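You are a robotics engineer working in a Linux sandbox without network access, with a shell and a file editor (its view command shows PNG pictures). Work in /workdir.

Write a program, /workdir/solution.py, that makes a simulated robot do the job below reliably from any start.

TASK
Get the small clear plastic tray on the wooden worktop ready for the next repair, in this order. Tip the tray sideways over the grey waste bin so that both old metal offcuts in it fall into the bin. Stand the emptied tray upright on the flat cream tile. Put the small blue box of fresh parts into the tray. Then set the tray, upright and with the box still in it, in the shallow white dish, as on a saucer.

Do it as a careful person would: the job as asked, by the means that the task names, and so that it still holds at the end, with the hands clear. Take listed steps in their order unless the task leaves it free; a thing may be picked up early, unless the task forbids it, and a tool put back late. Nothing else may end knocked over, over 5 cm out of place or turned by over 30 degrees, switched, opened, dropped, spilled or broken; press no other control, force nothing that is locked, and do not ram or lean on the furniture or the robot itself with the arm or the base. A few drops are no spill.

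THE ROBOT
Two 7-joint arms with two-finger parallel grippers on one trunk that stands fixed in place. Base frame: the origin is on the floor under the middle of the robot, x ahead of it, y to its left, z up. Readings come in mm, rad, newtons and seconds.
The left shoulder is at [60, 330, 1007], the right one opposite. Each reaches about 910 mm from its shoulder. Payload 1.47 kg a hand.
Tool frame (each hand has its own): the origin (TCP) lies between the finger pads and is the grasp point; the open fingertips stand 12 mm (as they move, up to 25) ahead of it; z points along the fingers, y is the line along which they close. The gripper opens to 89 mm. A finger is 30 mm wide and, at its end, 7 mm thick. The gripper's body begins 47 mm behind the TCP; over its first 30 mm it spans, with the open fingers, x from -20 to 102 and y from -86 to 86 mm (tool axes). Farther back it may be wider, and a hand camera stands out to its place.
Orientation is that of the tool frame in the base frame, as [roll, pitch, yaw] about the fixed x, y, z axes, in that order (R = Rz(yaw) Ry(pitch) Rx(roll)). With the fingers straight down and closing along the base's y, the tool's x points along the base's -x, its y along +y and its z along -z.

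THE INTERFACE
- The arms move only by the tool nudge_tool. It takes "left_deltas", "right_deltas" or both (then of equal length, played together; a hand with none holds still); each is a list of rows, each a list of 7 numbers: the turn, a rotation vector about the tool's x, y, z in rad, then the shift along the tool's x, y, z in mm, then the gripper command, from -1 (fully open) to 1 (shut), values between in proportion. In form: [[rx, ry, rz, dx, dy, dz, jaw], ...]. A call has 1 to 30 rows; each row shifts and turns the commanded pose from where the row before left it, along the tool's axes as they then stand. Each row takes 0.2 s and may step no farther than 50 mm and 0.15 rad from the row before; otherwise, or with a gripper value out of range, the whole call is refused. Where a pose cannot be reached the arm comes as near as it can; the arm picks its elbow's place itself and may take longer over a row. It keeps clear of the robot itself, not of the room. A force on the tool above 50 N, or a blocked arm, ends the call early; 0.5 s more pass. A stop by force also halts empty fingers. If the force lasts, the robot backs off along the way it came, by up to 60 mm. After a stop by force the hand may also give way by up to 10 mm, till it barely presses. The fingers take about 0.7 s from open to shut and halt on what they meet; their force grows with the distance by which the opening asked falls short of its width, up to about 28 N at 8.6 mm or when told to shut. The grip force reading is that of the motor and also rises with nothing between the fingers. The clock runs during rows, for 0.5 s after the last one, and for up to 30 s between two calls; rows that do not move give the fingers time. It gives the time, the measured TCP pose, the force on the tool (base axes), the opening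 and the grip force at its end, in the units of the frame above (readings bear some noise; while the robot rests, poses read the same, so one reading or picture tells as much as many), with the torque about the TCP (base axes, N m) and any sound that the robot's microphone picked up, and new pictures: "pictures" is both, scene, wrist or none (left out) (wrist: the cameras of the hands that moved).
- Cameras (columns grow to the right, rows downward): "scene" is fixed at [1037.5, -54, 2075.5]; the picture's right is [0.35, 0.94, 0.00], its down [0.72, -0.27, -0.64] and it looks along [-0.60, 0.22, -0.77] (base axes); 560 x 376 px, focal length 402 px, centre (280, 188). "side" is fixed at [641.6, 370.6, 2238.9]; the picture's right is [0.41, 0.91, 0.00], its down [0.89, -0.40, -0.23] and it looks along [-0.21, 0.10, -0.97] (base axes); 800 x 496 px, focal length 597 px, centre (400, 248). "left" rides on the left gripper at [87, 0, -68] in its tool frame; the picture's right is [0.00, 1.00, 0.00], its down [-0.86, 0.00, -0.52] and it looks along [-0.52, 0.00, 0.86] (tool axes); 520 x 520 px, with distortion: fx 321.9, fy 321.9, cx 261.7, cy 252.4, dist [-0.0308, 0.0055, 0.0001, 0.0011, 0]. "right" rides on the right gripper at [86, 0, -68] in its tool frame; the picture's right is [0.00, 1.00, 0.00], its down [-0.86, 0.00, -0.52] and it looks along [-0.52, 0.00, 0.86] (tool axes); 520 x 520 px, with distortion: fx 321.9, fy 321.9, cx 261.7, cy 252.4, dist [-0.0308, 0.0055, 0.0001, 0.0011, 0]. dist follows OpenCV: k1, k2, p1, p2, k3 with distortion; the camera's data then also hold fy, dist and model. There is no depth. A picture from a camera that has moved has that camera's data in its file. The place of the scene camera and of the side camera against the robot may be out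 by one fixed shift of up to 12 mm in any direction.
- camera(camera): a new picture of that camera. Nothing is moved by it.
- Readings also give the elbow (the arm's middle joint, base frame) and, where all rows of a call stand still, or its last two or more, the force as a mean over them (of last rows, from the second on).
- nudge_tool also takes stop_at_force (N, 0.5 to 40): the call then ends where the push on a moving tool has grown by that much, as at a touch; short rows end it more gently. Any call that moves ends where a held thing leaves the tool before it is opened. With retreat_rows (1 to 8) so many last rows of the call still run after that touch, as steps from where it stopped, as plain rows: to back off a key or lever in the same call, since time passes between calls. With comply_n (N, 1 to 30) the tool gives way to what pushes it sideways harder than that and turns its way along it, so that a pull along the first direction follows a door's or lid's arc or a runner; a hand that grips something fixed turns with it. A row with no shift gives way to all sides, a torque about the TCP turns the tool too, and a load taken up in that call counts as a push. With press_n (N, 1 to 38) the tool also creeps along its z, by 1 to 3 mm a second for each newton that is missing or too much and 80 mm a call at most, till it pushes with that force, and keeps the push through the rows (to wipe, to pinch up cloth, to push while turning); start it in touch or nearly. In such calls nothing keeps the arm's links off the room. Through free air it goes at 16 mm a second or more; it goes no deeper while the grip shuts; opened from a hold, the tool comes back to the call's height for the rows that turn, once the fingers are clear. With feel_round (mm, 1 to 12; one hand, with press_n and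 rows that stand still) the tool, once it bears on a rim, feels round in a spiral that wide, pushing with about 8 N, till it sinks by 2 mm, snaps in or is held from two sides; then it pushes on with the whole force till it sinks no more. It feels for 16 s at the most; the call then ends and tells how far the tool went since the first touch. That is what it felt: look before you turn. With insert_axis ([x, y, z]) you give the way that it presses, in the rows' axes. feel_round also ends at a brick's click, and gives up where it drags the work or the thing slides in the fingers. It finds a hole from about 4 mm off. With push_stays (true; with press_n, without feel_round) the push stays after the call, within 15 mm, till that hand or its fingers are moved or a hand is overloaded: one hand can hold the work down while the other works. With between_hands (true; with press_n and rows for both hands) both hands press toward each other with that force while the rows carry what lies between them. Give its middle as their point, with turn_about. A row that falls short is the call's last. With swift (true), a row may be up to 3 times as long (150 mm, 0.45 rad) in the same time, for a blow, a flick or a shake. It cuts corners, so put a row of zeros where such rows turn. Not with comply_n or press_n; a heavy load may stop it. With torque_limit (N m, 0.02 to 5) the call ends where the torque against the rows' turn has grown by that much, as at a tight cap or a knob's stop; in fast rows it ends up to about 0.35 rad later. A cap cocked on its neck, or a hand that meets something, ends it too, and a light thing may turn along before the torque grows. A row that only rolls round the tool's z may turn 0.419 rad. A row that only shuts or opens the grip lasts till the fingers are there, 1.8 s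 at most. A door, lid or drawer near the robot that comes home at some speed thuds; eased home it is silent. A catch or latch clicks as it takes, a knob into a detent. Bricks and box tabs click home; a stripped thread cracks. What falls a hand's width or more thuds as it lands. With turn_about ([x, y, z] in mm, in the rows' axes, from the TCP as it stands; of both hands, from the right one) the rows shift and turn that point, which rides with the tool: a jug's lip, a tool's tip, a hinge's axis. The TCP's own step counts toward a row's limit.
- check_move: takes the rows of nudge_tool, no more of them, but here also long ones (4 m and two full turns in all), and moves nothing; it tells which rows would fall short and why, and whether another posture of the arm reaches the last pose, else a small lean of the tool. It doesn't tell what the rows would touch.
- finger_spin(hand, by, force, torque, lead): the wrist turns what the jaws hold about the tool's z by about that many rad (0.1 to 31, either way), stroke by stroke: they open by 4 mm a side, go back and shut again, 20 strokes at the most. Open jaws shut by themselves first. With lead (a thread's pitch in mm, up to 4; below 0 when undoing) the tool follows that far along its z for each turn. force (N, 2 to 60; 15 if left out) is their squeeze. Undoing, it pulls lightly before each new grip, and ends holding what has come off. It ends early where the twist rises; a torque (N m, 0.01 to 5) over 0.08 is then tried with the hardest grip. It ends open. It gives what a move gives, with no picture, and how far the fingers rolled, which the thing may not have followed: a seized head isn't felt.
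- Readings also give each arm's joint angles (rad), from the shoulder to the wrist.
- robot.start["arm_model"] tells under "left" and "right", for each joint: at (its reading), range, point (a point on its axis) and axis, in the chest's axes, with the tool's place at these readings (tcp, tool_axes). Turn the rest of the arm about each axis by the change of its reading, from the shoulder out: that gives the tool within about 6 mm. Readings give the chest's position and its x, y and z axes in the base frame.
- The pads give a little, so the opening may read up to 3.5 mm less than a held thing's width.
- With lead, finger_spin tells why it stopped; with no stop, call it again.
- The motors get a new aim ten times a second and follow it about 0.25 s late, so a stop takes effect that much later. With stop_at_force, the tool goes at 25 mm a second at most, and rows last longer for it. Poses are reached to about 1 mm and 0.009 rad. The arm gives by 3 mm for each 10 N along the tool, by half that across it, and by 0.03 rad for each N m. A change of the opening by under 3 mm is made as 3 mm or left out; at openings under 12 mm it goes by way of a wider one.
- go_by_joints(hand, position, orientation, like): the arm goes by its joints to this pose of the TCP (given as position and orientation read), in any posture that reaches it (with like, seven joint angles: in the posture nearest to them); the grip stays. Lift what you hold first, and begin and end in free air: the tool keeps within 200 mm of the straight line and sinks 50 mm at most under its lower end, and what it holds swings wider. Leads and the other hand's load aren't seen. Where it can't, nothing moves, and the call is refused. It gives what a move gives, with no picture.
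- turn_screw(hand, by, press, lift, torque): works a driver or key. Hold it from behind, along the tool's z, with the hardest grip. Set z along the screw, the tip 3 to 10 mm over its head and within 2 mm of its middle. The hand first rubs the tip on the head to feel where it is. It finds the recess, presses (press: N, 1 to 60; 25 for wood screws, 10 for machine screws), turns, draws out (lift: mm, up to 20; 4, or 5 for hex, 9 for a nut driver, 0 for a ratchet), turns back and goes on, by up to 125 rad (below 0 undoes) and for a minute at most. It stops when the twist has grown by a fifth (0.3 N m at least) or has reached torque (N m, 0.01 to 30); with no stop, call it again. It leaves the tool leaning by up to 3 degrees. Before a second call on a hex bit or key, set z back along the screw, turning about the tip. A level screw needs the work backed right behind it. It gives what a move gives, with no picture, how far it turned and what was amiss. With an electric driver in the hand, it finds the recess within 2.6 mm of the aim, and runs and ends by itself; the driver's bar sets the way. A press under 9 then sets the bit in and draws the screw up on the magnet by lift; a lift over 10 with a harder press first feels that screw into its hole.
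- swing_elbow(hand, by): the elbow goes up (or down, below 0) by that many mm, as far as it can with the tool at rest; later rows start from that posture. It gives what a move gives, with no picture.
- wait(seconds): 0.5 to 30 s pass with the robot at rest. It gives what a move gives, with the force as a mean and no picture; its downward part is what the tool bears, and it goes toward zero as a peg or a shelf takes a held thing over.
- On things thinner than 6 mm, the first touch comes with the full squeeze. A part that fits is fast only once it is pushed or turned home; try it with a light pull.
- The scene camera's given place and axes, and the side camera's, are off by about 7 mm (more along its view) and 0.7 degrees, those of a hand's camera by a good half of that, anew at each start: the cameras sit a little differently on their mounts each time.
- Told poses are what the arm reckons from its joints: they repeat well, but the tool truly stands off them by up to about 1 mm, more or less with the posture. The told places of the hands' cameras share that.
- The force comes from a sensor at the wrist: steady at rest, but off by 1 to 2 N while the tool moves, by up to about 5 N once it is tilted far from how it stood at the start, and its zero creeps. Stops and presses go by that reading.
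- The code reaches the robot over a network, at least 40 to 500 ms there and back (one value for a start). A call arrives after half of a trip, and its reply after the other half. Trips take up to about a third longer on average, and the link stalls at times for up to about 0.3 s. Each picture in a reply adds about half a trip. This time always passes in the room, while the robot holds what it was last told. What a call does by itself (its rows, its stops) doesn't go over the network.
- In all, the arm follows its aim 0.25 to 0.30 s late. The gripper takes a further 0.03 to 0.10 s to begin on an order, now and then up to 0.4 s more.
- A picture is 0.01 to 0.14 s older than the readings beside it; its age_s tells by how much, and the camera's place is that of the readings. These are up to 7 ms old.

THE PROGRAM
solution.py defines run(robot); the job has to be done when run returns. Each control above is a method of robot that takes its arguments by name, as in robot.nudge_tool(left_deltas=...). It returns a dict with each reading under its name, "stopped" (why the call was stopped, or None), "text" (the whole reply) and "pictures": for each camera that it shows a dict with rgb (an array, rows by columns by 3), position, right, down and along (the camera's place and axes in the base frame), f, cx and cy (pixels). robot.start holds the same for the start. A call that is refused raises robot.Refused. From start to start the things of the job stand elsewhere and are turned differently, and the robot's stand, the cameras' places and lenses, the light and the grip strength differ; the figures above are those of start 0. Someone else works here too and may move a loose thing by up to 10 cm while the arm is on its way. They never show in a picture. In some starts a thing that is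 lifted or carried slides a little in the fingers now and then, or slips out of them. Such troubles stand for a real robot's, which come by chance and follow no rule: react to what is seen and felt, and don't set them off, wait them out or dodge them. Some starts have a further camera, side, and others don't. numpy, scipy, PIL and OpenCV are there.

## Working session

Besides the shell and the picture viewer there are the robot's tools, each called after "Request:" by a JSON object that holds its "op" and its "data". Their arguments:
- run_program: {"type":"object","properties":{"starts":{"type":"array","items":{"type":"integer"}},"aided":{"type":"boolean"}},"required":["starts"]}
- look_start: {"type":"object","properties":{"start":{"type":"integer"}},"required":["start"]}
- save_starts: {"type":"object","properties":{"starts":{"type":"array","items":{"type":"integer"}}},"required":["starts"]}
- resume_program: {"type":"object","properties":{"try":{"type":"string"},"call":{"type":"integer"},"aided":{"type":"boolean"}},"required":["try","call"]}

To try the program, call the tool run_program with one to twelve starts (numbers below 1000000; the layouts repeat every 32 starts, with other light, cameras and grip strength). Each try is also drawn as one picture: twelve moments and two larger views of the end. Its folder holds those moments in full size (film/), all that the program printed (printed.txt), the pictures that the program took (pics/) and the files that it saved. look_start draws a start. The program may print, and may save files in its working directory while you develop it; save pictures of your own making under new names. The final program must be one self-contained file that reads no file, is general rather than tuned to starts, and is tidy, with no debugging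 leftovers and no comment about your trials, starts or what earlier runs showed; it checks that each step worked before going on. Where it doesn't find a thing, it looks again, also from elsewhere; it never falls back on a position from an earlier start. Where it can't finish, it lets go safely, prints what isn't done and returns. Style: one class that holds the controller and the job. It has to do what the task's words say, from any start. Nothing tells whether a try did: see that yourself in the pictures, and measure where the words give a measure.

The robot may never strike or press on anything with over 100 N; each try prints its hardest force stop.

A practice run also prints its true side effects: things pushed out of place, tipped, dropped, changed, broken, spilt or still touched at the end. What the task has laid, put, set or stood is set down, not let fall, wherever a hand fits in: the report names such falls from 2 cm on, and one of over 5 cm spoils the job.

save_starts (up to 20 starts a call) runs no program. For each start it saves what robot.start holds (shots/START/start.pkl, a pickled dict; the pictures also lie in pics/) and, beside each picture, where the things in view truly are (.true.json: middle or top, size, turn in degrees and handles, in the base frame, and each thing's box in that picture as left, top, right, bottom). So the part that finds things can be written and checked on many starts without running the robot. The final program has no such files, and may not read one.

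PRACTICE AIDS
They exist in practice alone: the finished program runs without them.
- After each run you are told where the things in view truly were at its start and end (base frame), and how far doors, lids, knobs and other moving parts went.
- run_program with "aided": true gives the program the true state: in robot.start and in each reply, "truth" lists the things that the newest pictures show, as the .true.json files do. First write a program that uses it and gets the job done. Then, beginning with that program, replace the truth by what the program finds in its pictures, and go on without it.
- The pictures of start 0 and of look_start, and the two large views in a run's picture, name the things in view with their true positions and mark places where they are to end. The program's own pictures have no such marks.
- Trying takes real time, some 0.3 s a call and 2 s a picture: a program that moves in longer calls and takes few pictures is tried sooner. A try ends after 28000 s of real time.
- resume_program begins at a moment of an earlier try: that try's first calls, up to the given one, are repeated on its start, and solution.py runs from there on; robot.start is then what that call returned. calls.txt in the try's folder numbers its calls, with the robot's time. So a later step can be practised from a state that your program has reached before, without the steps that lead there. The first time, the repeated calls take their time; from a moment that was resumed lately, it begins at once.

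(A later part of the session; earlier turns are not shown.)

```bash
cd /workdir && cat src/10_head.py src/32_find.py
```

```text
"""Empty the parts tray into the bin, stand it on the tile, put the box in it and set it in the dish.

Lengths are in mm and angles in rad. A pose is a 4 x 4 matrix. A thing's own frame lies in the
middle of its foot, with x along its longer side and z upward.
"""
import itertools
from types import SimpleNamespace

import cv2
import numpy as np
from scipy.spatial.transform import Rotation

HANDS = ("left", "right")
OTHER = {"left": "right", "right": "left"}
UP = np.array([0.0, 0.0, 1.0])

# The things of the job: outer sizes, and the wall, floor and corner radius of the two that are hollow.
SIZE = {"dish": (110, 80, 16), "tile": (100, 76, 12), "tray": (85, 60, 18), "box": (47, 47, 34)}
HOLLOW = ("tray", "dish")
WALL, FLOOR, CORNER = 3.0, 4.0, 6.0
# Heights are known better than places, so the fingers may pass this much nearer to a level surface.
SKIM = 1.5
BIN_HEIGHT, BIN_FOOT, BIN_RIM = 270.0, 95.0, 120.0

# The workbench, as lower and upper corners in its own frame: from the front corner of the
# worktop, x along the front edge and y toward the wall.
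WORKTOP_Z = 895.0
WORK_MIDDLE = np.array([420.0, 180.0, 0.0])
FURNITURE = {
    "worktop": ((0, 0, -30), (1500, 620, 0)),
    "cupboard": ((0, 0, -895), (1500, 620, -30)),
    "wall": ((-1500, 620, -895), (1500, 700, 1500)),
    "shelf": ((0, 360, 400), (1500, 620, 427)),
    "stock": ((180, 385, 427), (1500, 620, 485)),
    "cabinet": ((581, 117, 0), (1090, 300, 230)),
    "handles": ((612, 85, 0), (1060, 117, 205)),
}
# Other things on the worktop are mapped in cells of this size, and taken to be this high.
CELL, CLUTTER_HEIGHT = 4, 26.0
# The robot's own plate, mast and head, in the base frame.
STAND = (((-130, -450, 600), (150, 450, 750)), ((-100, -40, 750), (-20, 40, 1480)), ((-140, -90, 1450), (60, 90, 1700)))


# ---------------------------------------------------------------------------------- geometry

def pose(position=(0, 0, 0), turn=(0, 0, 0)):
    """Poses from positions and rotation vectors; both may be stacked."""
    position, turn = np.broadcast_arrays(np.asarray(position, float), np.asarray(turn, float))
    result = np.zeros(position.shape[:-1] + (4, 4))
    turns = Rotation.from_rotvec(turn.reshape(-1, 3).copy()).as_matrix()
    result[..., :3, :3] = turns.reshape(position.shape + (3,))
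    result[..., :3, 3] = position
    result[..., 3, 3] = 1
    return result


def upright(position, yaw):
    return pose(position, np.multiply.outer(yaw, UP))


def inverse(frame):
    return np.linalg.inv(frame)


def transform(frame, points):
    return np.asarray(points, float) @ np.swapaxes(frame[..., :3, :3], -1, -2) + frame[..., None, :3, 3]


def shifted(frame, offset):
    return pose(offset) @ frame


def turned(frame, turn):
    """The pose turned about its own origin by a rotation vector in base axes."""
    result = pose(turn=turn) @ frame
    result[..., :3, 3] = frame[..., :3, 3]
    return result


def yaw_of(frame):
    return np.arctan2(frame[..., 1, 0], frame[..., 0, 0])


def lean_of(frame):
    return np.arccos(np.clip(frame[..., 2, 2], -1, 1))


def wrap(angle, period=2 * np.pi):
    return (angle + period / 2) % period - period / 2


def length(vectors):
    return np.linalg.norm(vectors, axis=-1)


def difference(start, end):
    """The shift and the rotation vector, in base axes, that lead from one pose to another."""
    turn = end[..., :3, :3] @ np.swapaxes(start[..., :3, :3], -1, -2)
    vector = Rotation.from_matrix(turn.reshape(-1, 3, 3)).as_rotvec().reshape(turn.shape[:-1])
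    return end[..., :3, 3] - start[..., :3, 3], vector


def partway(start, end, share):
    shift, turn = difference(start, end)
    return shifted(turned(start, share * turn), share * shift)


def near(first, second, shift, turn):
    offset, vector = difference(first, second)
    return length(offset) < shift and length(vector) < turn


def grid(*axes):
    return np.stack(np.meshgrid(*axes, indexing="ij"), -1).reshape(-1, len(axes))


def solid(frame, low, high, kind="block"):
    """A block, an open-topped block ("hollow") or the bin's cone ("bin"), between two corners."""
    low, high = np.asarray(low, float), np.asarray(high, float)
    centre = frame @ pose((low + high) / 2)
    return SimpleNamespace(frame=centre, back=inverse(centre), half=(high - low) / 2, kind=kind)


def thing_solid(name, frame):
    if name == "bin":
        return solid(frame, (-BIN_RIM, -BIN_RIM, 0), (BIN_RIM, BIN_RIM, BIN_HEIGHT), "bin")
    x, y, z = SIZE[name]
    return solid(frame, (-x / 2, -y / 2, 0), (x / 2, y / 2, z), "hollow" if name in HOLLOW else "block")


def distance(solids, points):
    """The distance of each point from the nearest solid; negative within one."""
    flat = np.ascontiguousarray(np.reshape(points, (-1, 3)).T, np.float32)
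    nearest = np.full(flat.shape[1], 1e4, np.float32)
    for body in solids:
        back, half = body.back.astype(np.float32), body.half.astype(np.float32)
        local = back[:3, :3] @ flat + back[:3, 3:]
        beyond = np.abs(local) - half[:, None]
        if body.kind == "map":
            cells = np.clip(local[:2] / CELL + 0.5, 0, np.array(body.field.shape)[:, None] - 1).astype(int)
            beyond = np.stack([body.field[cells[0], cells[1]], beyond[2]])
        if body.kind == "bin":
            flare = np.clip(local[2] / half[2] + 1, 0, 2) * (BIN_RIM - BIN_FOOT) / 2
            beyond = np.stack([np.abs(np.hypot(local[0], local[1]) - BIN_FOOT - flare + 5) - 5, beyond[2]])
        gap = np.sqrt((np.maximum(beyond, 0) ** 2).sum(0)) + np.minimum(beyond.max(0), 0)
        if body.kind == "hollow":
            above_floor = local[2] + half[2] - FLOOR + SKIM
            from_wall = np.hypot(np.maximum(-beyond[:2].max(0) - WALL, 0), np.maximum(beyond[2], 0))
            inside = beyond[:2].max(0) < -WALL
            gap = np.where(inside, np.minimum(above_floor, from_wall), gap)
        np.minimum(nearest, gap, out=nearest)
    return nearest.reshape(np.shape(points)[:-1])


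def entry(low, high, start, rays):
    """How far along each ray it enters the block between two corners; infinite where it misses."""
    enter, leave = 0, np.inf
    for axis in range(3):
        rate = 1 / (rays[..., axis] + 1e-9)
        first, second = (low[axis] - start[..., axis]) * rate, (high[axis] - start[..., axis]) * rate
        enter, leave = np.maximum(enter, np.minimum(first, second)), np.minimum(leave, np.maximum(first, second))
    return np.where(enter < leave, enter, np.inf)


def hidden(solids, eye, points):
    """Which points a solid hides from the eye."""
    result = np.zeros(np.shape(points)[:-1], bool)
    for body in solids:
        start = transform(body.back, [eye])[0]
        rays = transform(body.back, points) - start
        if body.kind == "bin":
            for share in np.linspace(0, 1, 12):
                along = ((2 * share - 1) * body.half[2] - start[2]) / (rays[..., 2] + 1e-9)
                radius = length(start[:2] + along[..., None] * rays[..., :2])
                result |= (radius < BIN_FOOT + share * (BIN_RIM - BIN_FOOT) + 5) & (along > 0) & (along < 0.99)
        else:
            result |= entry(-body.half, body.half, start, rays) < 1 - 2 / length(rays)
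    return result



SPACING = 3.0
WORK_CELLS = np.arange(0, 900, CELL), np.arange(0, 600, CELL)
# How well its outline suits a picture at the least, where a thing stands on its host.
ON_HOST = {"tray": 0.2, "box": 0.45}
BOX, LABEL = (47.6, 45.6, 34), (29.8, 41.4)
# Stretches of a finger's outline in its camera, from the middle of its pad's end: both ends and the way outward.
FINGER_EDGES = np.array([((-15.2, 0, -4), (-14.8, 0, -34), (-1, 0, 0)), ((-11, 0, -0.3), (11, 0, -0.3), (0, 0, 1)),
                         ((14.6, 1.5, -0.6), (14.6, 5, -0.6), (0, 0, 1)), ((14.6, 7.5, -3), (14.6, 7.5, -14), (0, 1, 0)),
                         ((14.6, 8.5, -19), (14.6, 8.5, -36), (0, 1, 0))])


def camera_shift(view, tool, gap):
    """How far the hand's camera sits from its told place, in tool axes, judged by the open fingers."""
    lines = np.concatenate([FINGER_EDGES, FINGER_EDGES * (1, -1, 1)])
    first, last, outward = np.moveaxis(np.repeat(lines, 8, 0), 1, 0)
    points = first + np.resize(np.linspace(0, 1, 8), len(first))[:, None] * (last - first)
    points += np.outer(np.repeat((1, -1), len(first) // 2), (0, gap / 2, 0)) + fingertip(gap) * UP
    normals = across(points, last - first, outward, (inverse(tool) @ view.camera)[:3, 3]) @ tool[:3, :3].T
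    found = fit_edges(lambda frame: [edges(view, transform(frame, points), normals, TO_BRIGHTER)], tool, (14, 14, 14, 0, 0, 0), 0.05)
    return -(inverse(tool) @ found)[:3, 3]


def rim(size, frame, eye, inset=0.0):
    """Points round a thing's top, so far in from its outside, and outward directions across that line."""
    x, y, z = size
    points, outward = [], []
    for out, reach, run in (((1, 0, 0), x / 2, y / 2), ((-1, 0, 0), x / 2, y / 2), ((0, 1, 0), y / 2, x / 2), ((0, -1, 0), y / 2, x / 2)):
        along = np.arange(CORNER - run, run - CORNER, SPACING)
        points.append(np.multiply(out, reach - inset) + np.outer(along, np.cross(UP, out)) + z * UP)
        outward.append(np.tile(out, (len(along), 1)))
    points, outward = transform(frame, np.concatenate(points)), np.concatenate(outward) @ frame[:3, :3].T
    return points, across(points, np.cross(frame[:3, 2], outward), outward, eye)


def box_edges(view, frame):
    """The outline of the box, which is not quite square, and that of its label, which tells how it is turned."""
    eye, (x, y, z) = view.camera[:3, 3], BOX
    ends = grid((-9, 9), (-17.5, 17.5), [z])
    lengthwise, crosswise = sample(view, transform(frame, [ends, ends[:, [1, 0, 2]]]))[..., 0]
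    frame = frame @ upright((0, 0, 0), np.pi / 2 * (np.nansum(crosswise - lengthwise) > 0))
    body = solid(frame, (-x / 2, -y / 2, 0), (x / 2, y / 2, z))
    return [edges(view, *outline(body, eye, SPACING), TO_WARMER), edges(view, *rim((*LABEL, z), frame, eye), TO_COOLER)]


def thing_edges(view, name, frame):
    """The edges of a thing: those that tell whether it is there, and for a hollow one the inside of its rim.

    Pale things show their outline against the worktop's wood, and elsewhere only their lit rims.
    """
    if name == "box":
        return box_edges(view, frame)
    eye, size = view.camera[:3, 3], SIZE[name]
    points, normals = rim(size, frame, eye, 0.7 * view.tray_only)
    face = np.maximum(-size[2] * normals[:, 2], 0)
    if view.tray_only:
        return [edges(view, points, normals, OFF_RIM, band=face)]
    inner = [edges(view, *rim(size, frame, eye, WALL), ONTO_RIM)] if name in HOLLOW else []
    if view.bench is None or abs(frame[2, 3] - WORKTOP_Z) > 1:
        return [edges(view, points, normals, OFF_RIM), *inner]
    rays = points + (face[:, None] + 3) * normals - eye
    behind = eye + rays * ((WORKTOP_Z - eye[2]) / np.minimum(rays[:, 2:], -1))
    on_wood = (transform(inverse(view.bench), behind)[:, :2].min(1) > 5) & ~hidden(view.blockers, eye, behind)
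    return [edges(view, points[on_wood], normals[on_wood], OFF_PALE, band=face[on_wood]), *inner]


def sighting(view, name, frame):
    """How much of a thing at this pose shows, and how well its outline, its worst side and its inner edges suit the picture."""
    (outer, *others), (x, y, _) = thing_edges(view, name, frame), SIZE[name]
    rates, inner = edge_rates([outer], width=1.0)[0], edge_rates(others, width=1.0)[0]
    if name == "box" and len(rates):
        rates = rates * ramp((sample(view, (outer.points - 2 * outer.normals)[None])[0, :, 0] < -0.85).mean(), 0.1, 0.3)
    local = transform(inverse(frame), outer.points)[:, :2] / (x, y)
    sides = np.argmax(np.hstack([local, -local]), 1)
    means = [rates[sides == side].mean() for side in range(4) if (sides == side).sum() >= 5]
    return SimpleNamespace(name=name, frame=frame, sides=len(means), share=len(rates) * SPACING / (2 * (x + y)),
                           mean=rates.mean() if means else 0.0, worst=min(means, default=0.0),
                           inner=inner.sum() / max(len(inner), 1))


def fit_thing(view, name, guess, reach):
    frame = fit_edges(lambda frame: thing_edges(view, name, frame), guess, (reach, reach, 0, 0, 0, reach / 50))
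    return sighting(view, name, frame)


def altered(record, **fields):
    return SimpleNamespace(**{**vars(record), **fields})


def blocked(view, solids):
    return altered(view, blockers=view.blockers + solids)


def blanked(view, mask):
    return altered(view, maps=np.where(mask[..., None], np.nan, view.maps).astype(np.float32))


def filled(mask):
    """The mask with each of its patches filled out to a convex one."""
    mask = mask.astype(np.uint8)
    for contour in cv2.findContours(mask, cv2.RETR_EXTERNAL, cv2.CHAIN_APPROX_SIMPLE)[0]:
        cv2.fillConvexPoly(mask, cv2.convexHull(contour), 1)
    return mask


def tints_shown(view, points):
    tints = sample(view, points[None])[0, :, 0]
    return tints[np.isfinite(tints) & ~hidden(view.blockers, view.camera[:3, 3], points)]


def view_for_tray(view, host, frame):
    """The view without the box and the host's edges, lest they be taken for the tray's.

    Where the tile shows warmer than what stands on it, all so warm gets one colour. Else the edges are blanked out.
    """
    view, eye = blanked(view, cv2.dilate(filled(view.maps[..., 0] < -0.85), np.ones((3, 3)))), view.camera[:3, 3]
    if host == "tile":
        top = transform(frame, grid(np.arange(-42, 43, 2), np.arange(-30, 31, 2), [20]))
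        middle, margin = (tints_shown(view, points) for points in (top, rim(SIZE[host], frame, eye, 3.5)[0]))
        if min(len(middle), len(margin)) > 15 and np.percentile(margin, 70) > np.percentile(middle, 30) + 0.065:
            maps = np.clip(view.maps - np.percentile(middle, 30), 0, 0.1) * (2.2, 0)
            return altered(view, maps=maps.astype(np.float32), tray_only=True)
    lines = [outline(thing_solid(host, frame), eye, 1)[0]]
    lines += [rim(SIZE[host], frame, eye, inset)[0] for inset in (0, WALL) if host in HOLLOW]
    mask, radius = np.zeros(view.maps.shape[:2], np.uint8), round(2 * view.focal[0] / length(frame[:3, 3] - eye))
    for pixel in project(view, np.concatenate(lines)).round().astype(int).tolist():
        cv2.circle(mask, pixel, radius, 1, -1)
    return blanked(view, mask)


def search_thing(view, name):
    """The likeliest poses of a thing on the worktop, roughly: where a patch of its colour and size lies on wood."""
    x, y, z = SIZE[name]
    (xs, ys), span = WORK_CELLS, np.arange(-84, 85, CELL)
    tint, light = np.stack([plan_view(view, view.bench, xs, ys, height, view.blockers) for height in (0.1 * z, z)], 1)
    blue = ramp(tint, -0.95, -1.3)
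    pale = ramp(tint, -0.25, -0.45) * ramp(light, -0.6, -0.2) * (1 - blue)
    own, other = np.mean((blue, pale) if name == "box" else (pale, blue), 1)
    yaws, scores = np.arange(0, np.pi, np.pi / 18), []
    for yaw in yaws:
        local = grid(span, span, [0]) @ upright((0, 0, 0), yaw)[:3, :3]
        beyond = (np.abs(local[:, :2]) - (x / 2, y / 2)).max(1).reshape(len(span), -1)
        core, ring = ramp(beyond, 2, -2) * (beyond > -20), ramp(np.abs(beyond - 9), 7, 4)
        scores.append(correlate(2 * own + 1.4 * other - 1, core / core.sum()) - correlate(own + other / 2, ring / ring.sum()))
    best, poses = np.max(scores, 0), []
    for _ in range(4):
        i, j = np.unravel_index(best.argmax(), best.shape)
        if best[i, j] > 0.15:
            poses.append(view.bench @ upright((xs[i], ys[j], 0), yaws[np.argmax(np.array(scores)[:, i, j])]))
        best[length(grid(xs - xs[i], ys - ys[j])).reshape(best.shape) < 0.6 * x] = 0
    return poses


def find_on_worktop(view, name, sides=4):
    """The pose of a thing that shows so many sides and suits the picture better than another would, or None."""
    def merit(seen):
        return (seen.mean + seen.worst) / 2 * (seen.sides >= sides) - 0.1 * (4 - seen.sides)

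    guesses = search_thing(view, name)
    if name == "box":
        guesses = [guess @ upright((0, 0, 0), yaw) for guess in guesses for yaw in (0, -0.5, 0.5)]
    for seen in sorted((fit_thing(view, name, guess, 11 if name == "box" else 7) for guess in guesses), key=merit, reverse=True):
        rivals = [other for other in SIZE if "box" not in (name, other) and other != name]
        if merit(seen) > (0.75 if name == "box" else 0.58) and all(
                fit_thing(view, other, seen.frame, 7).mean < seen.mean for other in rivals):
            return seen.frame
    return None


def find_on_host(view, name, host, seat_frame):
    """The pose of a thing that stands on its host, or within its walls, or None."""
    corners = grid((-0.5, 0.5), (-0.5, 0.5), [0]) * np.subtract(SIZE[name], WALL)
    room_for_it = np.divide(SIZE[host][:2], 2) - WALL if host in HOLLOW else np.inf
    shifts, guesses = grid(np.arange(-50, 51, 2.5), np.arange(-37.5, 38, 2.5), [0]), []
    for yaw in np.arange(0, np.pi / (1 + (name == "box")), np.pi / 36):
        turn = upright((0, 0, 0), yaw)
        fitting = shifts[(np.abs(shifts[:, None] + transform(turn, corners))[..., :2] < room_for_it).all((1, 2))]
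        if len(fitting):
            motions = seat_frame @ pose(fitting) @ inverse(seat_frame)
            scores = edge_rates(thing_edges(view, name, seat_frame @ turn), motions, 1.2).sum(1)
            guesses.append((scores.max(), motions[scores.argmax()] @ seat_frame @ turn))
    seen = max((fit_thing(view, name, frame, 3) for _, frame in sorted(guesses, key=lambda guess: -guess[0])[:3]),
               key=lambda seen: seen.mean + seen.inner)
    return seen.frame if seen.sides >= 3 and seen.worst > 0.2 and seen.mean + min(seen.inner, 0.1) > 0.62 else None


def fit_held(view, held, guess):
    """The held thing's pose near the guess, and that of its load in it: between the pads it may slide and turn."""
    def model(frame, load):
        if load is None:
            return thing_edges(view, held.name, frame), []
        box = frame @ load
        return thing_edges(blocked(view, [thing_solid("box", box)]), "tray", frame), thing_edges(view, "box", box)

    def fit(frame, load, reach, finest):
        spans = (reach, 0, reach, 0, reach / 35, 0)
        return fit_edges(lambda pads: sum(model(pads @ inverse(pivot), load), []), frame @ pivot, spans, finest) @ inverse(pivot)

    def judged(frame, load):
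        rates = [edge_rates(own, (frame @ inverse(guess))[None])]
        if load is not None:
            box = fit_thing(view, "box", frame @ load, 6).frame
            rates.append(edge_rates(borne, (box @ inverse(guess @ held.load))[None]))
            load = inverse(frame) @ box
        slide, rates = length(difference(guess @ pivot, frame @ pivot)[0]), np.hstack(rates)
        return SimpleNamespace(frame=frame, load=load, merit=100 * rates.sum() / max(rates.size, 1) - 0.7 * slide)

    view = altered(view, bench=None)
    own, borne = model(guess, held.load)
    pivot = upright(transform(held.grip, [(fingertip(held.gap) - 5) * UP])[0], np.arctan2(held.grip[0, 1], -held.grip[1, 1]))
    slides = pose([(0, 0, 0), (0, 0, -5), (0, 0, -10), (-7, 0, -3), (7, 0, -3), (-7, 0, 4), (7, 0, 4)])
    tries = [judged(fit(guess @ pivot @ slide @ inverse(pivot), held.load, 3.5, 0.5), held.load) for slide in slides]
    slid, still = max(tries, key=lambda fitted: fitted.merit), judged(guess, held.load)
    slid = judged(fit(slid.frame, slid.load, 1.5, 0.1), slid.load)
    return slid if slid.merit > still.merit + 3 else still


def grip_depth(held):
    """How far below the held thing's top the pads reach."""
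    return SIZE[held.name][2] - transform(held.grip, grid((-15, 15), [0], [fingertip(held.gap)]))[:, 2].min()


def shows_offcut(view, frame):
    """Whether the tray's floor shows a short and narrow patch that is warmer than its surroundings."""
    x, y, _ = SIZE["tray"]
    xs, ys = np.arange(-x / 2 - 8, x / 2 + 8, 0.5), np.arange(-y / 2 - 8, y / 2 + 8, 0.5)
    tint, _ = plan_view(view, frame, xs, ys, FLOOR + 1.5, view.blockers)
    shown = np.outer(np.abs(xs) < x / 2 - WALL, np.abs(ys) < y / 2 - WALL) & np.isfinite(tint)
    tint = cv2.GaussianBlur(np.nan_to_num(tint, nan=np.median(tint[shown]) if shown.any() else 0), (0, 0), 1.5)
    backdrop = np.max([cv2.morphologyEx(tint, cv2.MORPH_OPEN, np.ones(shape)) for shape in ((15, 15), (55, 1), (1, 55))], 0)
    marked = shown & (tint > backdrop + 0.04)
    return bool((cv2.connectedComponentsWithStats(marked.astype(np.uint8))[2][1:, cv2.CC_STAT_AREA] > 60).any())


def clutter_votes(view):
    """For each cell of the worktop, 1 where the picture shows something dark or blue, and -1 where it shows wood."""
    tint, light = plan_view(view, view.bench, *WORK_CELLS, 0, view.blockers)
    shown = cv2.erode(np.isfinite(tint).astype(np.uint8), np.ones((5, 5))) > 0
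    return shown * (1.0 * ((tint < -0.35) & ((light < -0.6) | (tint < -0.95))) - (tint > -0.25))


def clutter_solids(bench, taken):
    """The worktop's taken cells as one low solid, with specks left out and notches filled."""
    taken = filled(cv2.morphologyEx(taken.astype(np.uint8), cv2.MORPH_OPEN, np.ones((4, 4))))
    body = solid(bench, (0, 0, 0), (0, 0, CLUTTER_HEIGHT), "map")
    body.field = CELL * (cv2.distanceTransform(1 - taken, cv2.DIST_L2, 5) - cv2.distanceTransform(taken, cv2.DIST_L2, 5))
    return [body] if taken.any() else []
```

```bash
cd /workdir && cat src/40_steps.py src/50_job.py
```

```text
# ------------------------------------------------------------------------------------- steps

HOSTS = {"tray": ("tile", "dish"), "box": ("tray",)}
SQUARE = ((0.0,),)
ASKEW = ((0.0,), (-0.2, 0.2), (-0.4, 0.4, -0.6, 0.6, np.pi / 4))
EASY, HARD, HOPELESS = 5.0, 9.0, 30.0
# A hold that reaches no deeper than this below the tray's rim is too weak to tip it by.
LAST_DEPTH = 5.0
ROUNDS, MOST_POURS = 16, 4
# How far the dish may be moved and turned to make room for the hand.
DISH_SHIFT = (38, np.radians(22))
TILE_YAWS = np.arange(12) * np.pi / 6
BOX_OFFSETS = (-10, 0, 10)


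def seat(name):
    """Where in its own frame a thing bears another."""
    return pose((FLOOR if name in HOLLOW else SIZE[name][2]) * UP)


def lies_in(things, name, host):
    """Whether the one thing stands in or on the other."""
    if name not in things or host not in things:
        return False
    x, y, z = (inverse(things[host] @ seat(host)) @ things[name])[:3, 3]
    return abs(x) < SIZE[host][0] / 2 and abs(y) < SIZE[host][1] / 2 and abs(z) < 2


def host_of(things, name):
    return next((host for host in HOSTS.get(name, ()) if lies_in(things, name, host)), None)


def riders(things, name):
    """What stands on a thing, and what on that."""
    return [rider for other in HOSTS if host_of(things, other) == name for rider in (other, *riders(things, other))]


def stacked(things):
    """The things with each one that seems to stand within its host's footprint put onto that host."""
    for name, hosts in HOSTS.items():
        for host in hosts if name in things else ():
            raised = things[name] @ seat(host)
            if lies_in({**things, name: raised}, name, host):
                things = after(things, name, raised)
    return things


def after(things, name, frame):
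    """The things as they will stand when this one has gone there, with what it bears."""
    return {**things, name: frame, **{rider: frame @ inverse(things[name]) @ things[rider] for rider in riders(things, name)}}


def make_step(name, host, places, skews=SQUARE, pour=False):
    """A thing's move to one of several places, (pose, cost) each: on its host, or else in the base frame."""
    places = [place for place in places if place[1] < min(cost for _, cost in places) + HOPELESS / 2]
    least = min(cost for _, cost in places)
    return SimpleNamespace(name=name, host=host, places=[(frame, cost - least) for frame, cost in places],
                           skews=skews, pour=pour, lift=8.0 if name == "dish" else ABOVE)


def spots_of(step, things):
    base = things[step.host] @ seat(step.host) if step.host else np.eye(4)
    return [(base @ frame, cost) for frame, cost in step.places]


def tile_step(costs, **details):
    return make_step("tray", "tile", [(upright((0, 0, 0), yaw), cost) for yaw, cost in zip(TILE_YAWS, costs)], **details)


def box_step(costs):
    places = [(upright((x, 0, 0), turn * np.pi / 2), cost) for x, cost in zip(BOX_OFFSETS, costs) for turn in range(4)]
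    return make_step("box", "tray", places, ASKEW)


def dish_step():
    places = [(upright((x, y, 0), yaw), abs(x) / 10 + abs(y)) for x, y in ((0, 0), (-5.5, 0), (5.5, 0), (0, -3), (0, 3))
              for yaw in (0, np.pi)]
    return make_step("tray", "dish", places)

# ----------------------------------------------------------------------------------- the job

class TrayJob:
    """Drives the robot through the job and keeps what it knows of the bench."""

    def __init__(self, robot):
        self.robot = robot
        self.reading = robot.start
        self.random = np.random.default_rng(0)
        self.arms = {hand: make_arm(robot.start, hand) for hand in HANDS}
        self.jaws = dict.fromkeys(HANDS, -1.0)
        self.camera_shifts = {}
        self.bench = None
        self.overviews = []
        self.things = {}
        self.votes = 0
        self.clutter = []
        self.last_seen = {}
        self.unchecked = set()
        self.held = None
        self.thuds = self.pours = 0
        self.emptied = self.stood = False
        self.shifted = []

    # ------------------------------------------------------------------------------- moving

    def call(self, control, **arguments):
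        reply = getattr(self.robot, control)(**arguments)
        if "left_position" in reply:
            self.reading = reply
        self.thuds += (reply.get("heard") or "").count("thud")
        return reply

    def tool(self, hand):
        return tool_pose(self.reading, hand)

    def joints(self, hand):
        return np.array(self.reading[hand + "_joint angles"])

    def gap(self, hand):
        return self.reading[hand + "_finger_gap"]

    def move(self, hand, goals, step=30.0, **options):
        """Goes straight from pose to pose, at most so many mm a row. Tells why it was stopped, if it was."""
        rows = [[*row, self.jaws[hand]] for row in rows_through(self.tool(hand), goals, step).tolist()]
        for first in range(0, len(rows), 30):
            stopped = self.call("nudge_tool", **{hand + "_deltas": rows[first:first + 30]}, **options)["stopped"]
            if stopped:
                return stopped
        return None

    def settle(self, hand, goal):
        """Moves the short way to the pose and takes up what is left of the arm's lag."""
        for _ in range(3):
            shift, turn = difference(self.tool(hand), goal)
            if length(shift) < 0.8 and length(turn) < 0.012 or self.move(hand, [goal], 20):
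                return

    def set_gap(self, hand, gap):
        self.jaws[hand] = float(np.clip(1 - 2 * gap / GAP_OPEN, -1, 1))
        self.call("nudge_tool", **{hand + "_deltas": [[0, 0, 0, 0, 0, 0, self.jaws[hand]]] * 2})

    def go_to_posture(self, hand, goal):
        """Brings the empty hand to a posture by its joints, round all that is in the way."""
        arm = self.arms[hand]
        for _ in range(4):
            if same_posture(arm, self.joints(hand), goal):
                return True
            start = self.joints(hand)
            route = plan_route(arm, self.world(hand, self.things), start, goal, self.gap(hand), self.random)
            try:
                for first, last in zip([start, *route], route) if route else ():
                    parts = int(np.ceil(np.abs((last - first) * (1, 1, 1, 1, 0.7, 0.7, 0.5)).max() / 0.5))
                    for posture in np.linspace(first, last, parts + 1)[1:]:
                        tool = link_poses(arm, posture[None])[0, 6] @ arm.tool
                        angles = Rotation.from_matrix(tool[:3, :3]).as_euler("xyz")
                        self.call("go_by_joints", hand=hand, position=tool[:3, 3].tolist(),
                                  orientation=angles.tolist(), like=posture.tolist())
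                        arm.visited.append(posture)
            except self.robot.Refused:
                continue
        return same_posture(arm, self.joints(hand), goal)

    def rest(self, hand):
        if not self.go_to_posture(hand, self.arms[hand].rest):
            raise RuntimeError(f"the {hand} arm finds no way back to its rest")

    def back_off(self, hand):
        """Lifts the empty hand out from among the things and draws it back as far as there is room."""
        if self.tool(hand)[2, 3] < WORKTOP_Z + 75:
            self.move(hand, [shifted(self.tool(hand), ABOVE * UP)], 10)
        for back in (110, 60, 20):
            goal = drawn_back(self.tool(hand), back)
            if goal[2, 3] < WORKTOP_Z + 220 and self.can_follow(hand, [goal]):
                self.move(hand, [goal])
                return

    # ----------------------------------------------------------------------------- planning

    def world(self, hand, things, carried=None, least=10.0):
        """What one arm has to keep clear of: the tall things widely, the low ones narrowly."""
        other = self.arms[OTHER[hand]]
        tall = furniture(self.bench, [name for name in FURNITURE if name != "worktop"]) + [thing_solid("bin", things["bin"])]
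        tall += arm_solids(other, other.rest) + [solid(np.eye(4), *part) for part in STAND]
        gone = (carried, *riders(things, carried)) if carried else ()
        low = furniture(shifted(self.bench, -SKIM * UP), ["worktop"])
        low += [thing_solid(name, shifted(things[name], -SKIM * UP * (name == "tile")))
                for name in SIZE if name in things and name not in gone]
        return SimpleNamespace(tall=tall, low=low + self.clutter, least=least, bench=self.bench)

    def standing(self, hand, grip, width):
        """The one plan that stands where the arm is now."""
        tool = self.tool(hand)
        fields = {"joints": self.joints(hand), "tool": tool, "path": tool[None], "grip": grip, "gap": width,
                  "width": width, "cost": 0.0, "worst": 0.0, "origin": 0}
        return {key: np.array([value]) for key, value in fields.items()}

    def can_follow(self, hand, goals):
        grip, held = (self.held.grip, self.held.name) if self.held else (np.eye(4), None)
        plans, world = self.standing(hand, grip, self.gap(hand)), self.world(hand, self.things, held, 2.0)
        for goal in goals:
            plans = follow(self.arms[hand], world, plans, goal, held)
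        return count(plans) > 0

    def plan_step(self, step, things, least=10.0):
        """The cheapest way for either hand to do the step, with the least cost for each of its places."""
        spots = spots_of(step, things)
        best = SimpleNamespace(step=step, hand=None, cost=HOPELESS, costs=np.full(len(spots), HOPELESS))
        for skews, (hand, arm) in itertools.product(step.skews, self.arms.items()):
            if best.cost < EASY and skews[0]:
                break
            world = self.world(hand, things, step.name, least)
            grips = skewed(grips_for(step.name), skews)
            grips = choose(grips, np.isin(grips["kind"], plan_ends(arm, world, grips, spots)["kind"]))
            reaches = plan_reach(arm, self.world(hand, things, None, least), grips, things[step.name], self.random)
            plans = plan_lift(arm, world, reaches, step)
            if step.pour:
                plans = cheapest(plan_pour(arm, world, plans, things["bin"], self.random, 600), 20, "origin", 1)
            plans = plan_set_down(arm, world, plans, step, spots, self.random, 200)
            np.minimum.at(best.costs, plans["spot"], plans["cost"])
            if count(plans) and plans["cost"][0] < best.cost:
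                best.hand, best.cost, best.reach = hand, plans["cost"][0], choose(reaches, plans["origin"][0])
        return best

    def dish_costs(self, things):
        """What it will cost to bring the tray into the dish from each of its places on the tile."""
        costs = HOPELESS
        for yaw in (0, np.pi):
            tray = things["dish"] @ upright((0, 0, FLOOR + 9), yaw) @ pose((4, 0, 0))
            done = {**things, "tray": tray, "box": tray @ pose((max(BOX_OFFSETS), 0, FLOOR))}
            costs = np.minimum(costs, self.plan_step(tile_step(0 * TILE_YAWS), done).costs)
        return np.minimum(costs, np.roll(costs, len(costs) // 2))

    def free_places(self, name):
        """Poses near a thing at which it would stand on the worktop clear of all else."""
        frame, (x, y, _) = self.things[name], SIZE[name]
        reach, turn = DISH_SHIFT if name == "dish" else (250, np.pi)
        offsets = self.random.uniform(-1, 1, (400, 3)) * (reach, reach, turn)
        offsets = offsets[length(offsets[:, :2]) < reach]
        frames = upright((offsets + frame[:3, 3]) * (1, 1, 0) + WORKTOP_Z * UP, yaw_of(frame) + offsets[:, 2])
        feet = transform(frames, grid(np.linspace(-x, x, 7) / 2, np.linspace(-y, y, 5) / 2, [8]))
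        world = self.world(HANDS[0], self.things, name)
        clear = distance(world.tall + world.low[1:], feet).min(1) > 3 + reach / 20
        return frames[clear & (distance(furniture(self.bench, ["cupboard"]), feet - 200 * UP).max(1) < -10)]

    def plan_shift(self, name, rate):
        """A way to move a thing to a free place where rate(things) is low. Its cost includes that rate."""
        good = []
        for _ in range(4):
            frames = self.free_places(name)[:60]
            places = [(frame, 0) for frame in frames]
            costs = self.plan_step(make_step(name, None, places, skews=ASKEW), self.things).costs if places else []
            for index in np.argsort(costs):
                if costs[index] < HOPELESS and sum(cost < EASY for _, cost in good) < 4:
                    good.append((frames[index], rate(after(self.things, name, frames[index]))))
            if sum(cost < HARD for _, cost in good) >= 2:
                break
        good = [place for place in good if place[1] < HOPELESS]
        if not good:
            return SimpleNamespace(hand=None, cost=HOPELESS)
        way = self.plan_step(make_step(name, None, good, skews=ASKEW), self.things)
        way.cost += min(cost for _, cost in good)
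        return way

    def plan_eased(self, step):
        """The way to do the step or, where that is hard, a way to move its thing to a handier place first."""
        way = self.plan_step(step, self.things)
        for _ in range(3):
            if way.cost > HARD:
                way = min(way, self.plan_step(step, self.things), key=lambda way: way.cost)
        if way.cost > (2 * HARD if self.shifted[-1:] == [step.name] else HARD):
            shift = self.plan_shift(step.name, lambda things: self.plan_step(step, things).cost)
            if shift.cost + 1 < way.cost:
                return shift
        return way if way.hand else self.plan_step(step, self.things, 4.0)

    def plan_next(self):
        """The next thing to move, and how."""
        things = self.things
        if not self.emptied or not self.stood or not (lies_in(things, "tray", "tile") or lies_in(things, "box", "tray")):
            costs = self.dish_costs(things)
            return self.plan_dish_shift(costs.min(), lambda things: self.dish_costs(things).min()) or self.plan_eased(
                tile_step(costs + 2 * np.abs(np.sin(TILE_YAWS)), pour=not self.emptied))
        if not lies_in(things, "box", "tray"):
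            boxed = [{**things, "box": things["tray"] @ pose((x, 0, FLOOR))} for x in BOX_OFFSETS]
            return self.plan_eased(box_step([self.plan_step(dish_step(), things).cost for things in boxed]))
        way = self.plan_eased(dish_step())
        return self.plan_dish_shift(way.cost - EASY, lambda things: self.plan_step(dish_step(), things).cost) or way

    def plan_dish_shift(self, cost, rate):
        """A way to draw the dish a little out of a corner where it is hard to reach, if that helps."""
        if cost > EASY and "dish" not in self.shifted:
            shift = self.plan_shift("dish", rate)
            if shift.cost + 1 < cost:
                return shift
        return None

    def plan_carry(self, step, lift=0.0):
        """A way to do the rest of the step with what the hand holds, once it has risen so far, or None."""
        held, arm = self.held, self.arms[self.held.hand]
        for least, budget in ((10.0, 400), (10.0, 1500), (4.0, 1500)):
            world = self.world(held.hand, self.things, held.name, least)
            plans = self.standing(held.hand, held.grip, held.width)
            plans["tool"] = shifted(plans["tool"], lift * UP)
            plans["joints"], _ = solve_joints(arm, plans["tool"], plans["joints"], 6)
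            if step.pour and not self.emptied:
                plans = cheapest(plan_pour(arm, world, plans, self.things["bin"], self.random, budget), 20)
            plans = plan_set_down(arm, world, plans, step, spots_of(step, self.things), self.random, budget)
            if count(plans):
                return choose(plans, 0)
        return None
```

```bash
cd /workdir && cat src/55_look.py src/60_run.py
```

```text
    # ------------------------------------------------------------------------------ looking

    def view(self, camera, picture=None):
        """A picture of that camera, new unless given, with the camera's place put right."""
        view = make_view(picture or self.call("camera", camera=camera)["pictures"][camera])
        view.bench = self.bench
        if camera in HANDS:
            tool, wide = self.tool(camera), self.held and self.held.width > 2 * WALL
            view.camera = shifted(view.camera, tool[:3, :3] @ self.camera_shifts[camera])
            view.blockers = hand_solids(tool, self.gap(camera) + (9 if wide else 0))
        return view

    def survey(self):
        """Finds where the hands' cameras really sit, and the bench and the bin."""
        pictures = self.robot.start["pictures"]
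        for hand, arm in self.arms.items():
            self.camera_shifts[hand] = camera_shift(make_view(pictures[hand]), self.tool(hand), self.gap(hand))
            arm.camera = shifted(arm.camera, self.camera_shifts[hand])
        self.overviews = [self.view(hand, pictures[hand]) for hand in HANDS]
        views = self.overviews + [self.view(camera, pictures[camera]) for camera in pictures if camera not in HANDS]
        self.bench = fit_bench(self.overviews, fit_bench(views, search_bench(views, self.random), 40), 25)
        self.things["bin"] = fit_bin(self.overviews, fit_bin(views, search_bin(views, self.bench), 30), 25)

    def look(self, hand, overview=False):
        """Takes a picture with the hand's camera and brings all that is known up to date."""
        view = self.view(hand)
        if overview:
            self.overviews.append(view)
            view.bench = self.bench = fit_bench(self.overviews, self.bench, 10)
        if self.held:
            self.watch_held(view)
        view = blocked(view, furniture(self.bench, ("cabinet", "handles", "shelf"))
                       + arm_solids(self.arms[OTHER[hand]], self.joints(OTHER[hand])))
        for name in self.loose():
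            if name in self.things:
                self.track(view, name)
        missing = []
        while missing != self.missing():
            missing = self.missing()
            for name in missing:
                self.search(view, name)
        if "box" in self.things and not self.held:
            self.map_clutter(view)
        return view

    def loose(self):
        """The things that are not in a hand."""
        carried = (self.held.name, *riders(self.things, self.held.name)) if self.held else ()
        return [name for name in SIZE if name not in carried]

    def missing(self):
        return [name for name in self.loose() if name not in self.things]

    def view_of(self, view, name, host=None):
        """The view with all blanked out that could hide a thing or be taken for it."""
        below = (name, host, host_of(self.things, host))
        view = blocked(view, [thing_solid(other, frame) for other, frame in self.things.items() if other not in below])
        return view_for_tray(view, host, self.things[host]) if host and name == "tray" else view

    def track(self, view, name):
        """Refines where a thing stands as far as the picture shows it, or forgets it if it has gone."""
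        frame, host = self.things[name], host_of(self.things, name)
        away = length(frame[:3, 3] - view.camera[:3, 3])
        seen = fit_thing(self.view_of(view, name, host), name, frame, 7)
        if away > 480 or seen.share < 0.2 or not seen.sides:
            return
        if seen.mean > ON_HOST[name] if host else seen.worst > 0.3:
            self.things = after(self.things, name, partway(frame, seen.frame, max(ramp(away, 420, 220), 0.15)))
            if seen.sides >= 3:
                self.unchecked.discard(name)
        elif seen.share > 0.3 and (host or seen.mean < 0.45):
            self.forget(name)
        elif not riders(self.things, name):
            self.search(view, name)

    def search(self, view, name):
        """Looks for a thing on what may bear it, and then on the worktop."""
        found = None
        for host in HOSTS.get(name, ()):
            if found is None and host in self.things and host in self.loose() and name in self.last_seen:
                found = find_on_host(self.view_of(view, name, host), name, host, self.things[host] @ seat(host))
        if found is None:
            mistakable = name != "box" and set(self.missing()) - {name, "box"}
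            found = find_on_worktop(self.view_of(view, name), name, 4 if mistakable else 3)
        if found is not None:
            self.things = stacked({**self.things, name: found})
            self.unchecked.discard(name)

    def forget(self, name):
        for gone in (name, *riders(self.things, name)):
            self.last_seen[gone] = self.things.pop(gone)[:3, 3] * (1, 1, 0) + WORKTOP_Z * UP, 120

    def map_clutter(self, view):
        """Notes where other things than those of the job lie on the worktop."""
        known = [thing_solid(name, frame) for name, frame in self.things.items()]
        cells = transform(self.bench, grid(*WORK_CELLS, [FLOOR / 2])).reshape(*map(len, WORK_CELLS), 3)
        self.votes = np.clip(self.votes + clutter_votes(blocked(view, known)), -1, 1.5) * (distance(known, cells) > CELL)
        self.clutter = clutter_solids(self.bench, self.votes > 0)

    def size_up(self):
        """Measures the grip while the gripped thing still stands, and how a fit of its free pose errs."""
        held = self.held
        view, frame = self.view(held.hand), self.tool(held.hand) @ inverse(held.grip)
        frame = upright(np.append(frame[:2, 3], self.things[held.name][2, 3]), yaw_of(frame))
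        self.things, host = after(self.things, held.name, frame), host_of(self.things, held.name)
        if held.load is not None:
            self.things["box"] = fit_thing(view, "box", self.things["box"], 4).frame
        frame = fit_thing(self.view_of(view, held.name, host), held.name, frame, 8 if held.name == "box" else 3).frame
        self.things[held.name], held.grip = frame, inverse(frame) @ self.tool(held.hand)
        if held.load is not None:
            held.load = inverse(frame) @ self.things["box"]
        held.bias = inverse(frame) @ fit_held(view, held, frame).frame

    def watch_held(self, view):
        """Follows how the held thing slides in the fingers, and the box in the held tray."""
        held, tool = self.held, self.tool(self.held.hand)
        shown = fit_held(view, held, tool @ inverse(held.grip) @ held.bias)
        frame = shown.frame @ inverse(held.bias)
        self.things[held.name], held.grip, held.load = frame, inverse(frame) @ tool, shown.load
        if held.load is not None:
            self.things["box"] = frame @ held.load

    def look_around(self):
        """Looks from one place after another until every thing is found, and seen where it was set down."""
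        points = transform(self.bench, grid(np.arange(10, 900, 25), np.arange(10, 560, 25), [10]))
        unseen = np.ones(len(points))
        for _ in range(10):
            wanted = self.unchecked.union(self.missing())
            if not wanted:
                return
            weights, options = np.zeros(len(points)), []
            for name in wanted:
                centre, spread = self.last_seen.get(name, (transform(self.bench, [WORK_MIDDLE])[0], 250))
                weights += unseen / (1 + (length(points - centre) / spread) ** 6)
            for hand, arm in self.arms.items():
                world = self.world(hand, self.things, least=20.0)
                world.low.append(solid(self.bench, (0, 0, 0), (1500, 620, 70)))
                plans = plan_look(arm, world, points, weights * (distance(world.tall, points) > 5), self.random)
                options += [(cost, hand, choose(plans, 0)) for cost in plans["cost"]]
            if options:
                _, hand, plan = min(options, key=lambda option: option[0])
                self.rest(OTHER[hand])
                self.set_gap(hand, GAP_OPEN)
                if self.go_to_posture(hand, plan["joints"]):
                    self.look(hand, overview=True)
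                    unseen[plan["shown"]] *= 0.1
        if self.missing():
            raise RuntimeError("not found: " + ", ".join(self.missing()))

    def peek(self, name):
        """Moves the held thing about so that the camera can look past it for a missing thing."""
        points = self.last_seen[name][0] + grid(*[np.linspace(-120, 120, 9)] * 2, [10])
        unseen = np.ones(len(points))
        for _ in range(6):
            if name in self.things or not self.held:
                return
            held, arm = self.held, self.arms[self.held.hand]
            plans = repeat(self.standing(held.hand, held.grip, held.width), 200)
            goals = turned(plans["tool"], np.outer(self.random.uniform(-0.6, 0.6, 200), UP))
            goals = shifted(goals, self.random.uniform((-130, -130, 0), (130, 130, 0), (200, 3)))
            goals[:, 2, 3] = WORKTOP_Z + self.random.uniform(120, 260, 200)
            plans = follow(arm, self.world(held.hand, self.things, held.name), plans, goals, held.name)
            if count(plans):
                shown = in_sight_past(arm, plans["tool"], points, plans["grip"], held.name)
                best = (shown @ unseen - 3 * plans["cost"]).argmax()
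                unseen[shown[best]] *= 0.3
                self.convey([plans["tool"][best]])

    def stands(self, name, planned):
        """Whether the thing is still about where it was when a move was planned."""
        return name in self.things and near(self.things[name], planned, 15, 0.25)

    # ----------------------------------------------------------------------------- handling

    def pick_up(self, way):
        """Aims at the thing, looking twice more on the way, and grips it."""
        hand, name, reach = way.hand, way.step.name, way.reach
        planned = self.things[name]
        self.rest(OTHER[hand])
        self.set_gap(hand, reach["gap"])
        if not self.go_to_posture(hand, reach["joints"]):
            return
        for _ in range(2):
            self.look(hand)
            if not self.stands(name, planned):
                return
            grasp = self.things[name] @ reach["open"]
            above = shifted(grasp, ABOVE * UP)
            if not self.can_follow(hand, [above, grasp]) or self.move(hand, [above], 20):
                return
        self.settle(hand, above)
        if self.move(hand, [grasp], 5, stop_at_force=6):
            return
        self.set_gap(hand, 0)
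        if self.gap(hand) < 1.5 or not -5.5 < self.gap(hand) - reach["width"] < (22 if name == "box" else 4):
            self.set_gap(hand, reach["gap"])
            return
        load = inverse(self.things["tray"]) @ self.things["box"] if "box" in riders(self.things, name) else None
        self.held = SimpleNamespace(hand=hand, name=name, grip=reach["grip"], load=load, gap=self.gap(hand),
                                    width=max(reach["width"], self.gap(hand)), origin=self.things[name])
        self.size_up()

    def carry(self, goals, step=42.0, **options):
        """Moves the held thing. Tells whether it got there, still between the fingers."""
        if not self.held:
            return False
        stopped = self.move(self.held.hand, goals, step, **options)
        self.things = after(self.things, self.held.name, self.tool(self.held.hand) @ inverse(self.held.grip))
        if self.gap(self.held.hand) < max(self.held.gap - 20, 0.7) or "left the tool" in (stopped or ""):
            self.lose()
        return bool(self.held) and not stopped

    def convey(self, goals):
        """Carries the held thing from pose to pose, with a look at it after each."""
        for goal in goals:
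            if not (self.held and self.can_follow(self.held.hand, [goal]) and self.carry([goal])):
                return False
            self.look(self.held.hand)
        return bool(self.held)

    def lose(self):
        """Notes that the thing has left the fingers, and opens them."""
        held, self.held = self.held, None
        self.forget(held.name)
        self.set_gap(held.hand, min(held.width + RELEASE, GAP_OPEN))

    def pour(self, plan):
        """Tips the tray over the bin and rights it, unless it has slid to the fingertips. Tells whether it is empty.

        It counts as empty when nothing shows in it, and both offcuts were heard to land or it was tipped twice.
        """
        planned, stages = self.things["bin"], plan["pour"]
        if not (self.convey(plan["path"][1:3]) and self.stands("bin", planned) and grip_depth(self.held) > LAST_DEPTH):
            return False
        self.thuds = self.thuds if self.pours else 0
        self.pours += self.carry(stages[1:], 34)
        if self.carry(stages[2::-1], 44):
            self.emptied = self.pours >= 2 or self.pours == 1 and self.thuds >= 2
            self.check_empty(self.look(self.held.hand))
        return self.emptied and bool(self.held)

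    def check_empty(self, view):
        if self.emptied and self.pours < MOST_POURS and "tray" in self.things and not riders(self.things, "tray"):
            self.emptied = not shows_offcut(view, self.things["tray"])

    def set_down(self, step, plan):
        """Brings the held thing over its place, looking twice more, lowers it till it bears, and lets go."""
        held, planned = self.held, self.things.get(step.host)
        if not self.convey(plan["path"][-4:-2]):
            return
        for last in (False, True):
            if step.host and not self.stands(step.host, planned):
                return
            spot = spots_of(step, self.things)[plan["spot"]][0]
            ends = shifted(spot @ held.grip, np.outer(np.arange(DROPS[-1] + 3), UP))
            world = self.world(held.hand, self.things, held.name)
            drop = np.argmax(np.minimum(room_to_open(world, ends, np.full(len(ends), held.width)), 21))
            above = shifted(ends[0], step.lift * UP)
            if not self.can_follow(held.hand, [above, ends[drop]]) or not (last or self.convey([above])):
                return
        self.settle(held.hand, above)
        lowest = ends[drop] if drop > 3 else shifted(ends[0], -4 * UP)
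        through = ((step.lift < 20 or self.carry([shifted(ends[0], 20 * UP)], 5, stop_at_force=5))
                   and self.carry([lowest], 2, stop_at_force=3))
        height = self.tool(held.hand)[2, 3]
        if self.held and height > ends[drop, 2, 3] + 7:
            self.carry([above], 10)
        elif self.held:
            # The press is taken off first, or the fingers would sink as they open.
            rise = (height - lowest[2, 3]) * through + max(ends[drop, 2, 3] - height, 0) * (drop > 0)
            if rise > 1:
                self.move(held.hand, [shifted(self.tool(held.hand), rise * UP)])
            self.release(spot)
            self.shifted.append(None if step.host else held.name)

    def release(self, spot):
        """Opens the fingers on the thing at this spot, where it has yet to be seen."""
        held, self.held = self.held, None
        self.set_gap(held.hand, min(held.width + RELEASE, GAP_OPEN))
        self.things = after(self.things, held.name, spot)
        for name in (held.name, *riders(self.things, held.name)):
            self.unchecked.add(name)
            self.last_seen[name] = spot[:3, 3], 60

    def finish_step(self, step, plan=None):
        """Does the rest of the step with the held thing, planning anew after each hitch."""
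        for _ in range(6):
            to_pour = step.pour and not self.emptied
            if self.held and step.host in self.missing() and not to_pour:
                self.peek(step.host)
            if not self.held or step.host in self.missing() or to_pour and grip_depth(self.held) <= LAST_DEPTH:
                return
            plan = plan or self.plan_carry(step)
            if not plan:
                return
            if not to_pour or self.pour(plan):
                self.set_down(step, plan)
            plan = None

    def do_step(self, step):
        """Lifts the gripped thing and does the step with it; if it slides at once, it goes back for a new grip."""
        held, lift = self.held, 1.5 * step.lift
        plan, depth = self.plan_carry(step, lift), grip_depth(held)
        if not plan:
            self.let_go()
        elif self.carry([shifted(self.tool(held.hand), lift * UP)], 15):
            self.look(held.hand)
            if step.pour and grip_depth(held) < depth - 4:
                self.finish_step(make_step(held.name, None, [(held.origin, 0)]))
            else:
                self.finish_step(step, plan)
        if self.held:
            places = [(frame, 0) for frame in self.free_places(held.name)[:60]]
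            self.finish_step(make_step(held.name, None, places + [(held.origin, 0)]))
        self.let_go()

    def let_go(self):
        """The last resort: feels its way back to where the held thing stood, and leaves it there."""
        held = self.held
        if held:
            down = held.origin @ held.grip
            if near(self.tool(held.hand), down, 10, 0.1) or self.carry([shifted(down, ABOVE * UP)], 10, stop_at_force=8):
                self.carry([down], 5, stop_at_force=4)
        if self.held:
            self.release(held.origin)

    # ------------------------------------------------------------------------------ the whole

    def undone(self):
        boxed = lies_in(self.things, "box", "tray")
        done = {"tip the offcuts into the bin": self.emptied, "stand the tray on the tile": self.stood,
                "put the box into the tray": boxed,
                "set the tray in the dish": boxed and lies_in(self.things, "tray", "dish")}
        return [part for part in done if not done[part]]

    def work(self):
        self.survey()
        for _ in range(ROUNDS):
            self.look_around()
            self.stood |= self.emptied and lies_in(self.things, "tray", "tile")
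            if not self.undone():
                return
            way = self.plan_next()
            if not way.hand:
                self.forget(way.step.name)
                continue
            self.pick_up(way)
            if self.held:
                self.do_step(way.step)
            self.back_off(way.hand)
            self.check_empty(self.look(way.hand))

    def run(self):
        try:
            self.work()
            for hand in HANDS:
                self.rest(hand)
        except (RuntimeError, self.robot.Refused) as trouble:
            print("Stopped:", trouble)
            self.let_go()
        print("Not done: " + "; ".join(self.undone()) if self.undone() else "The job is done.")


def run(robot):
    TrayJob(robot).run()
```

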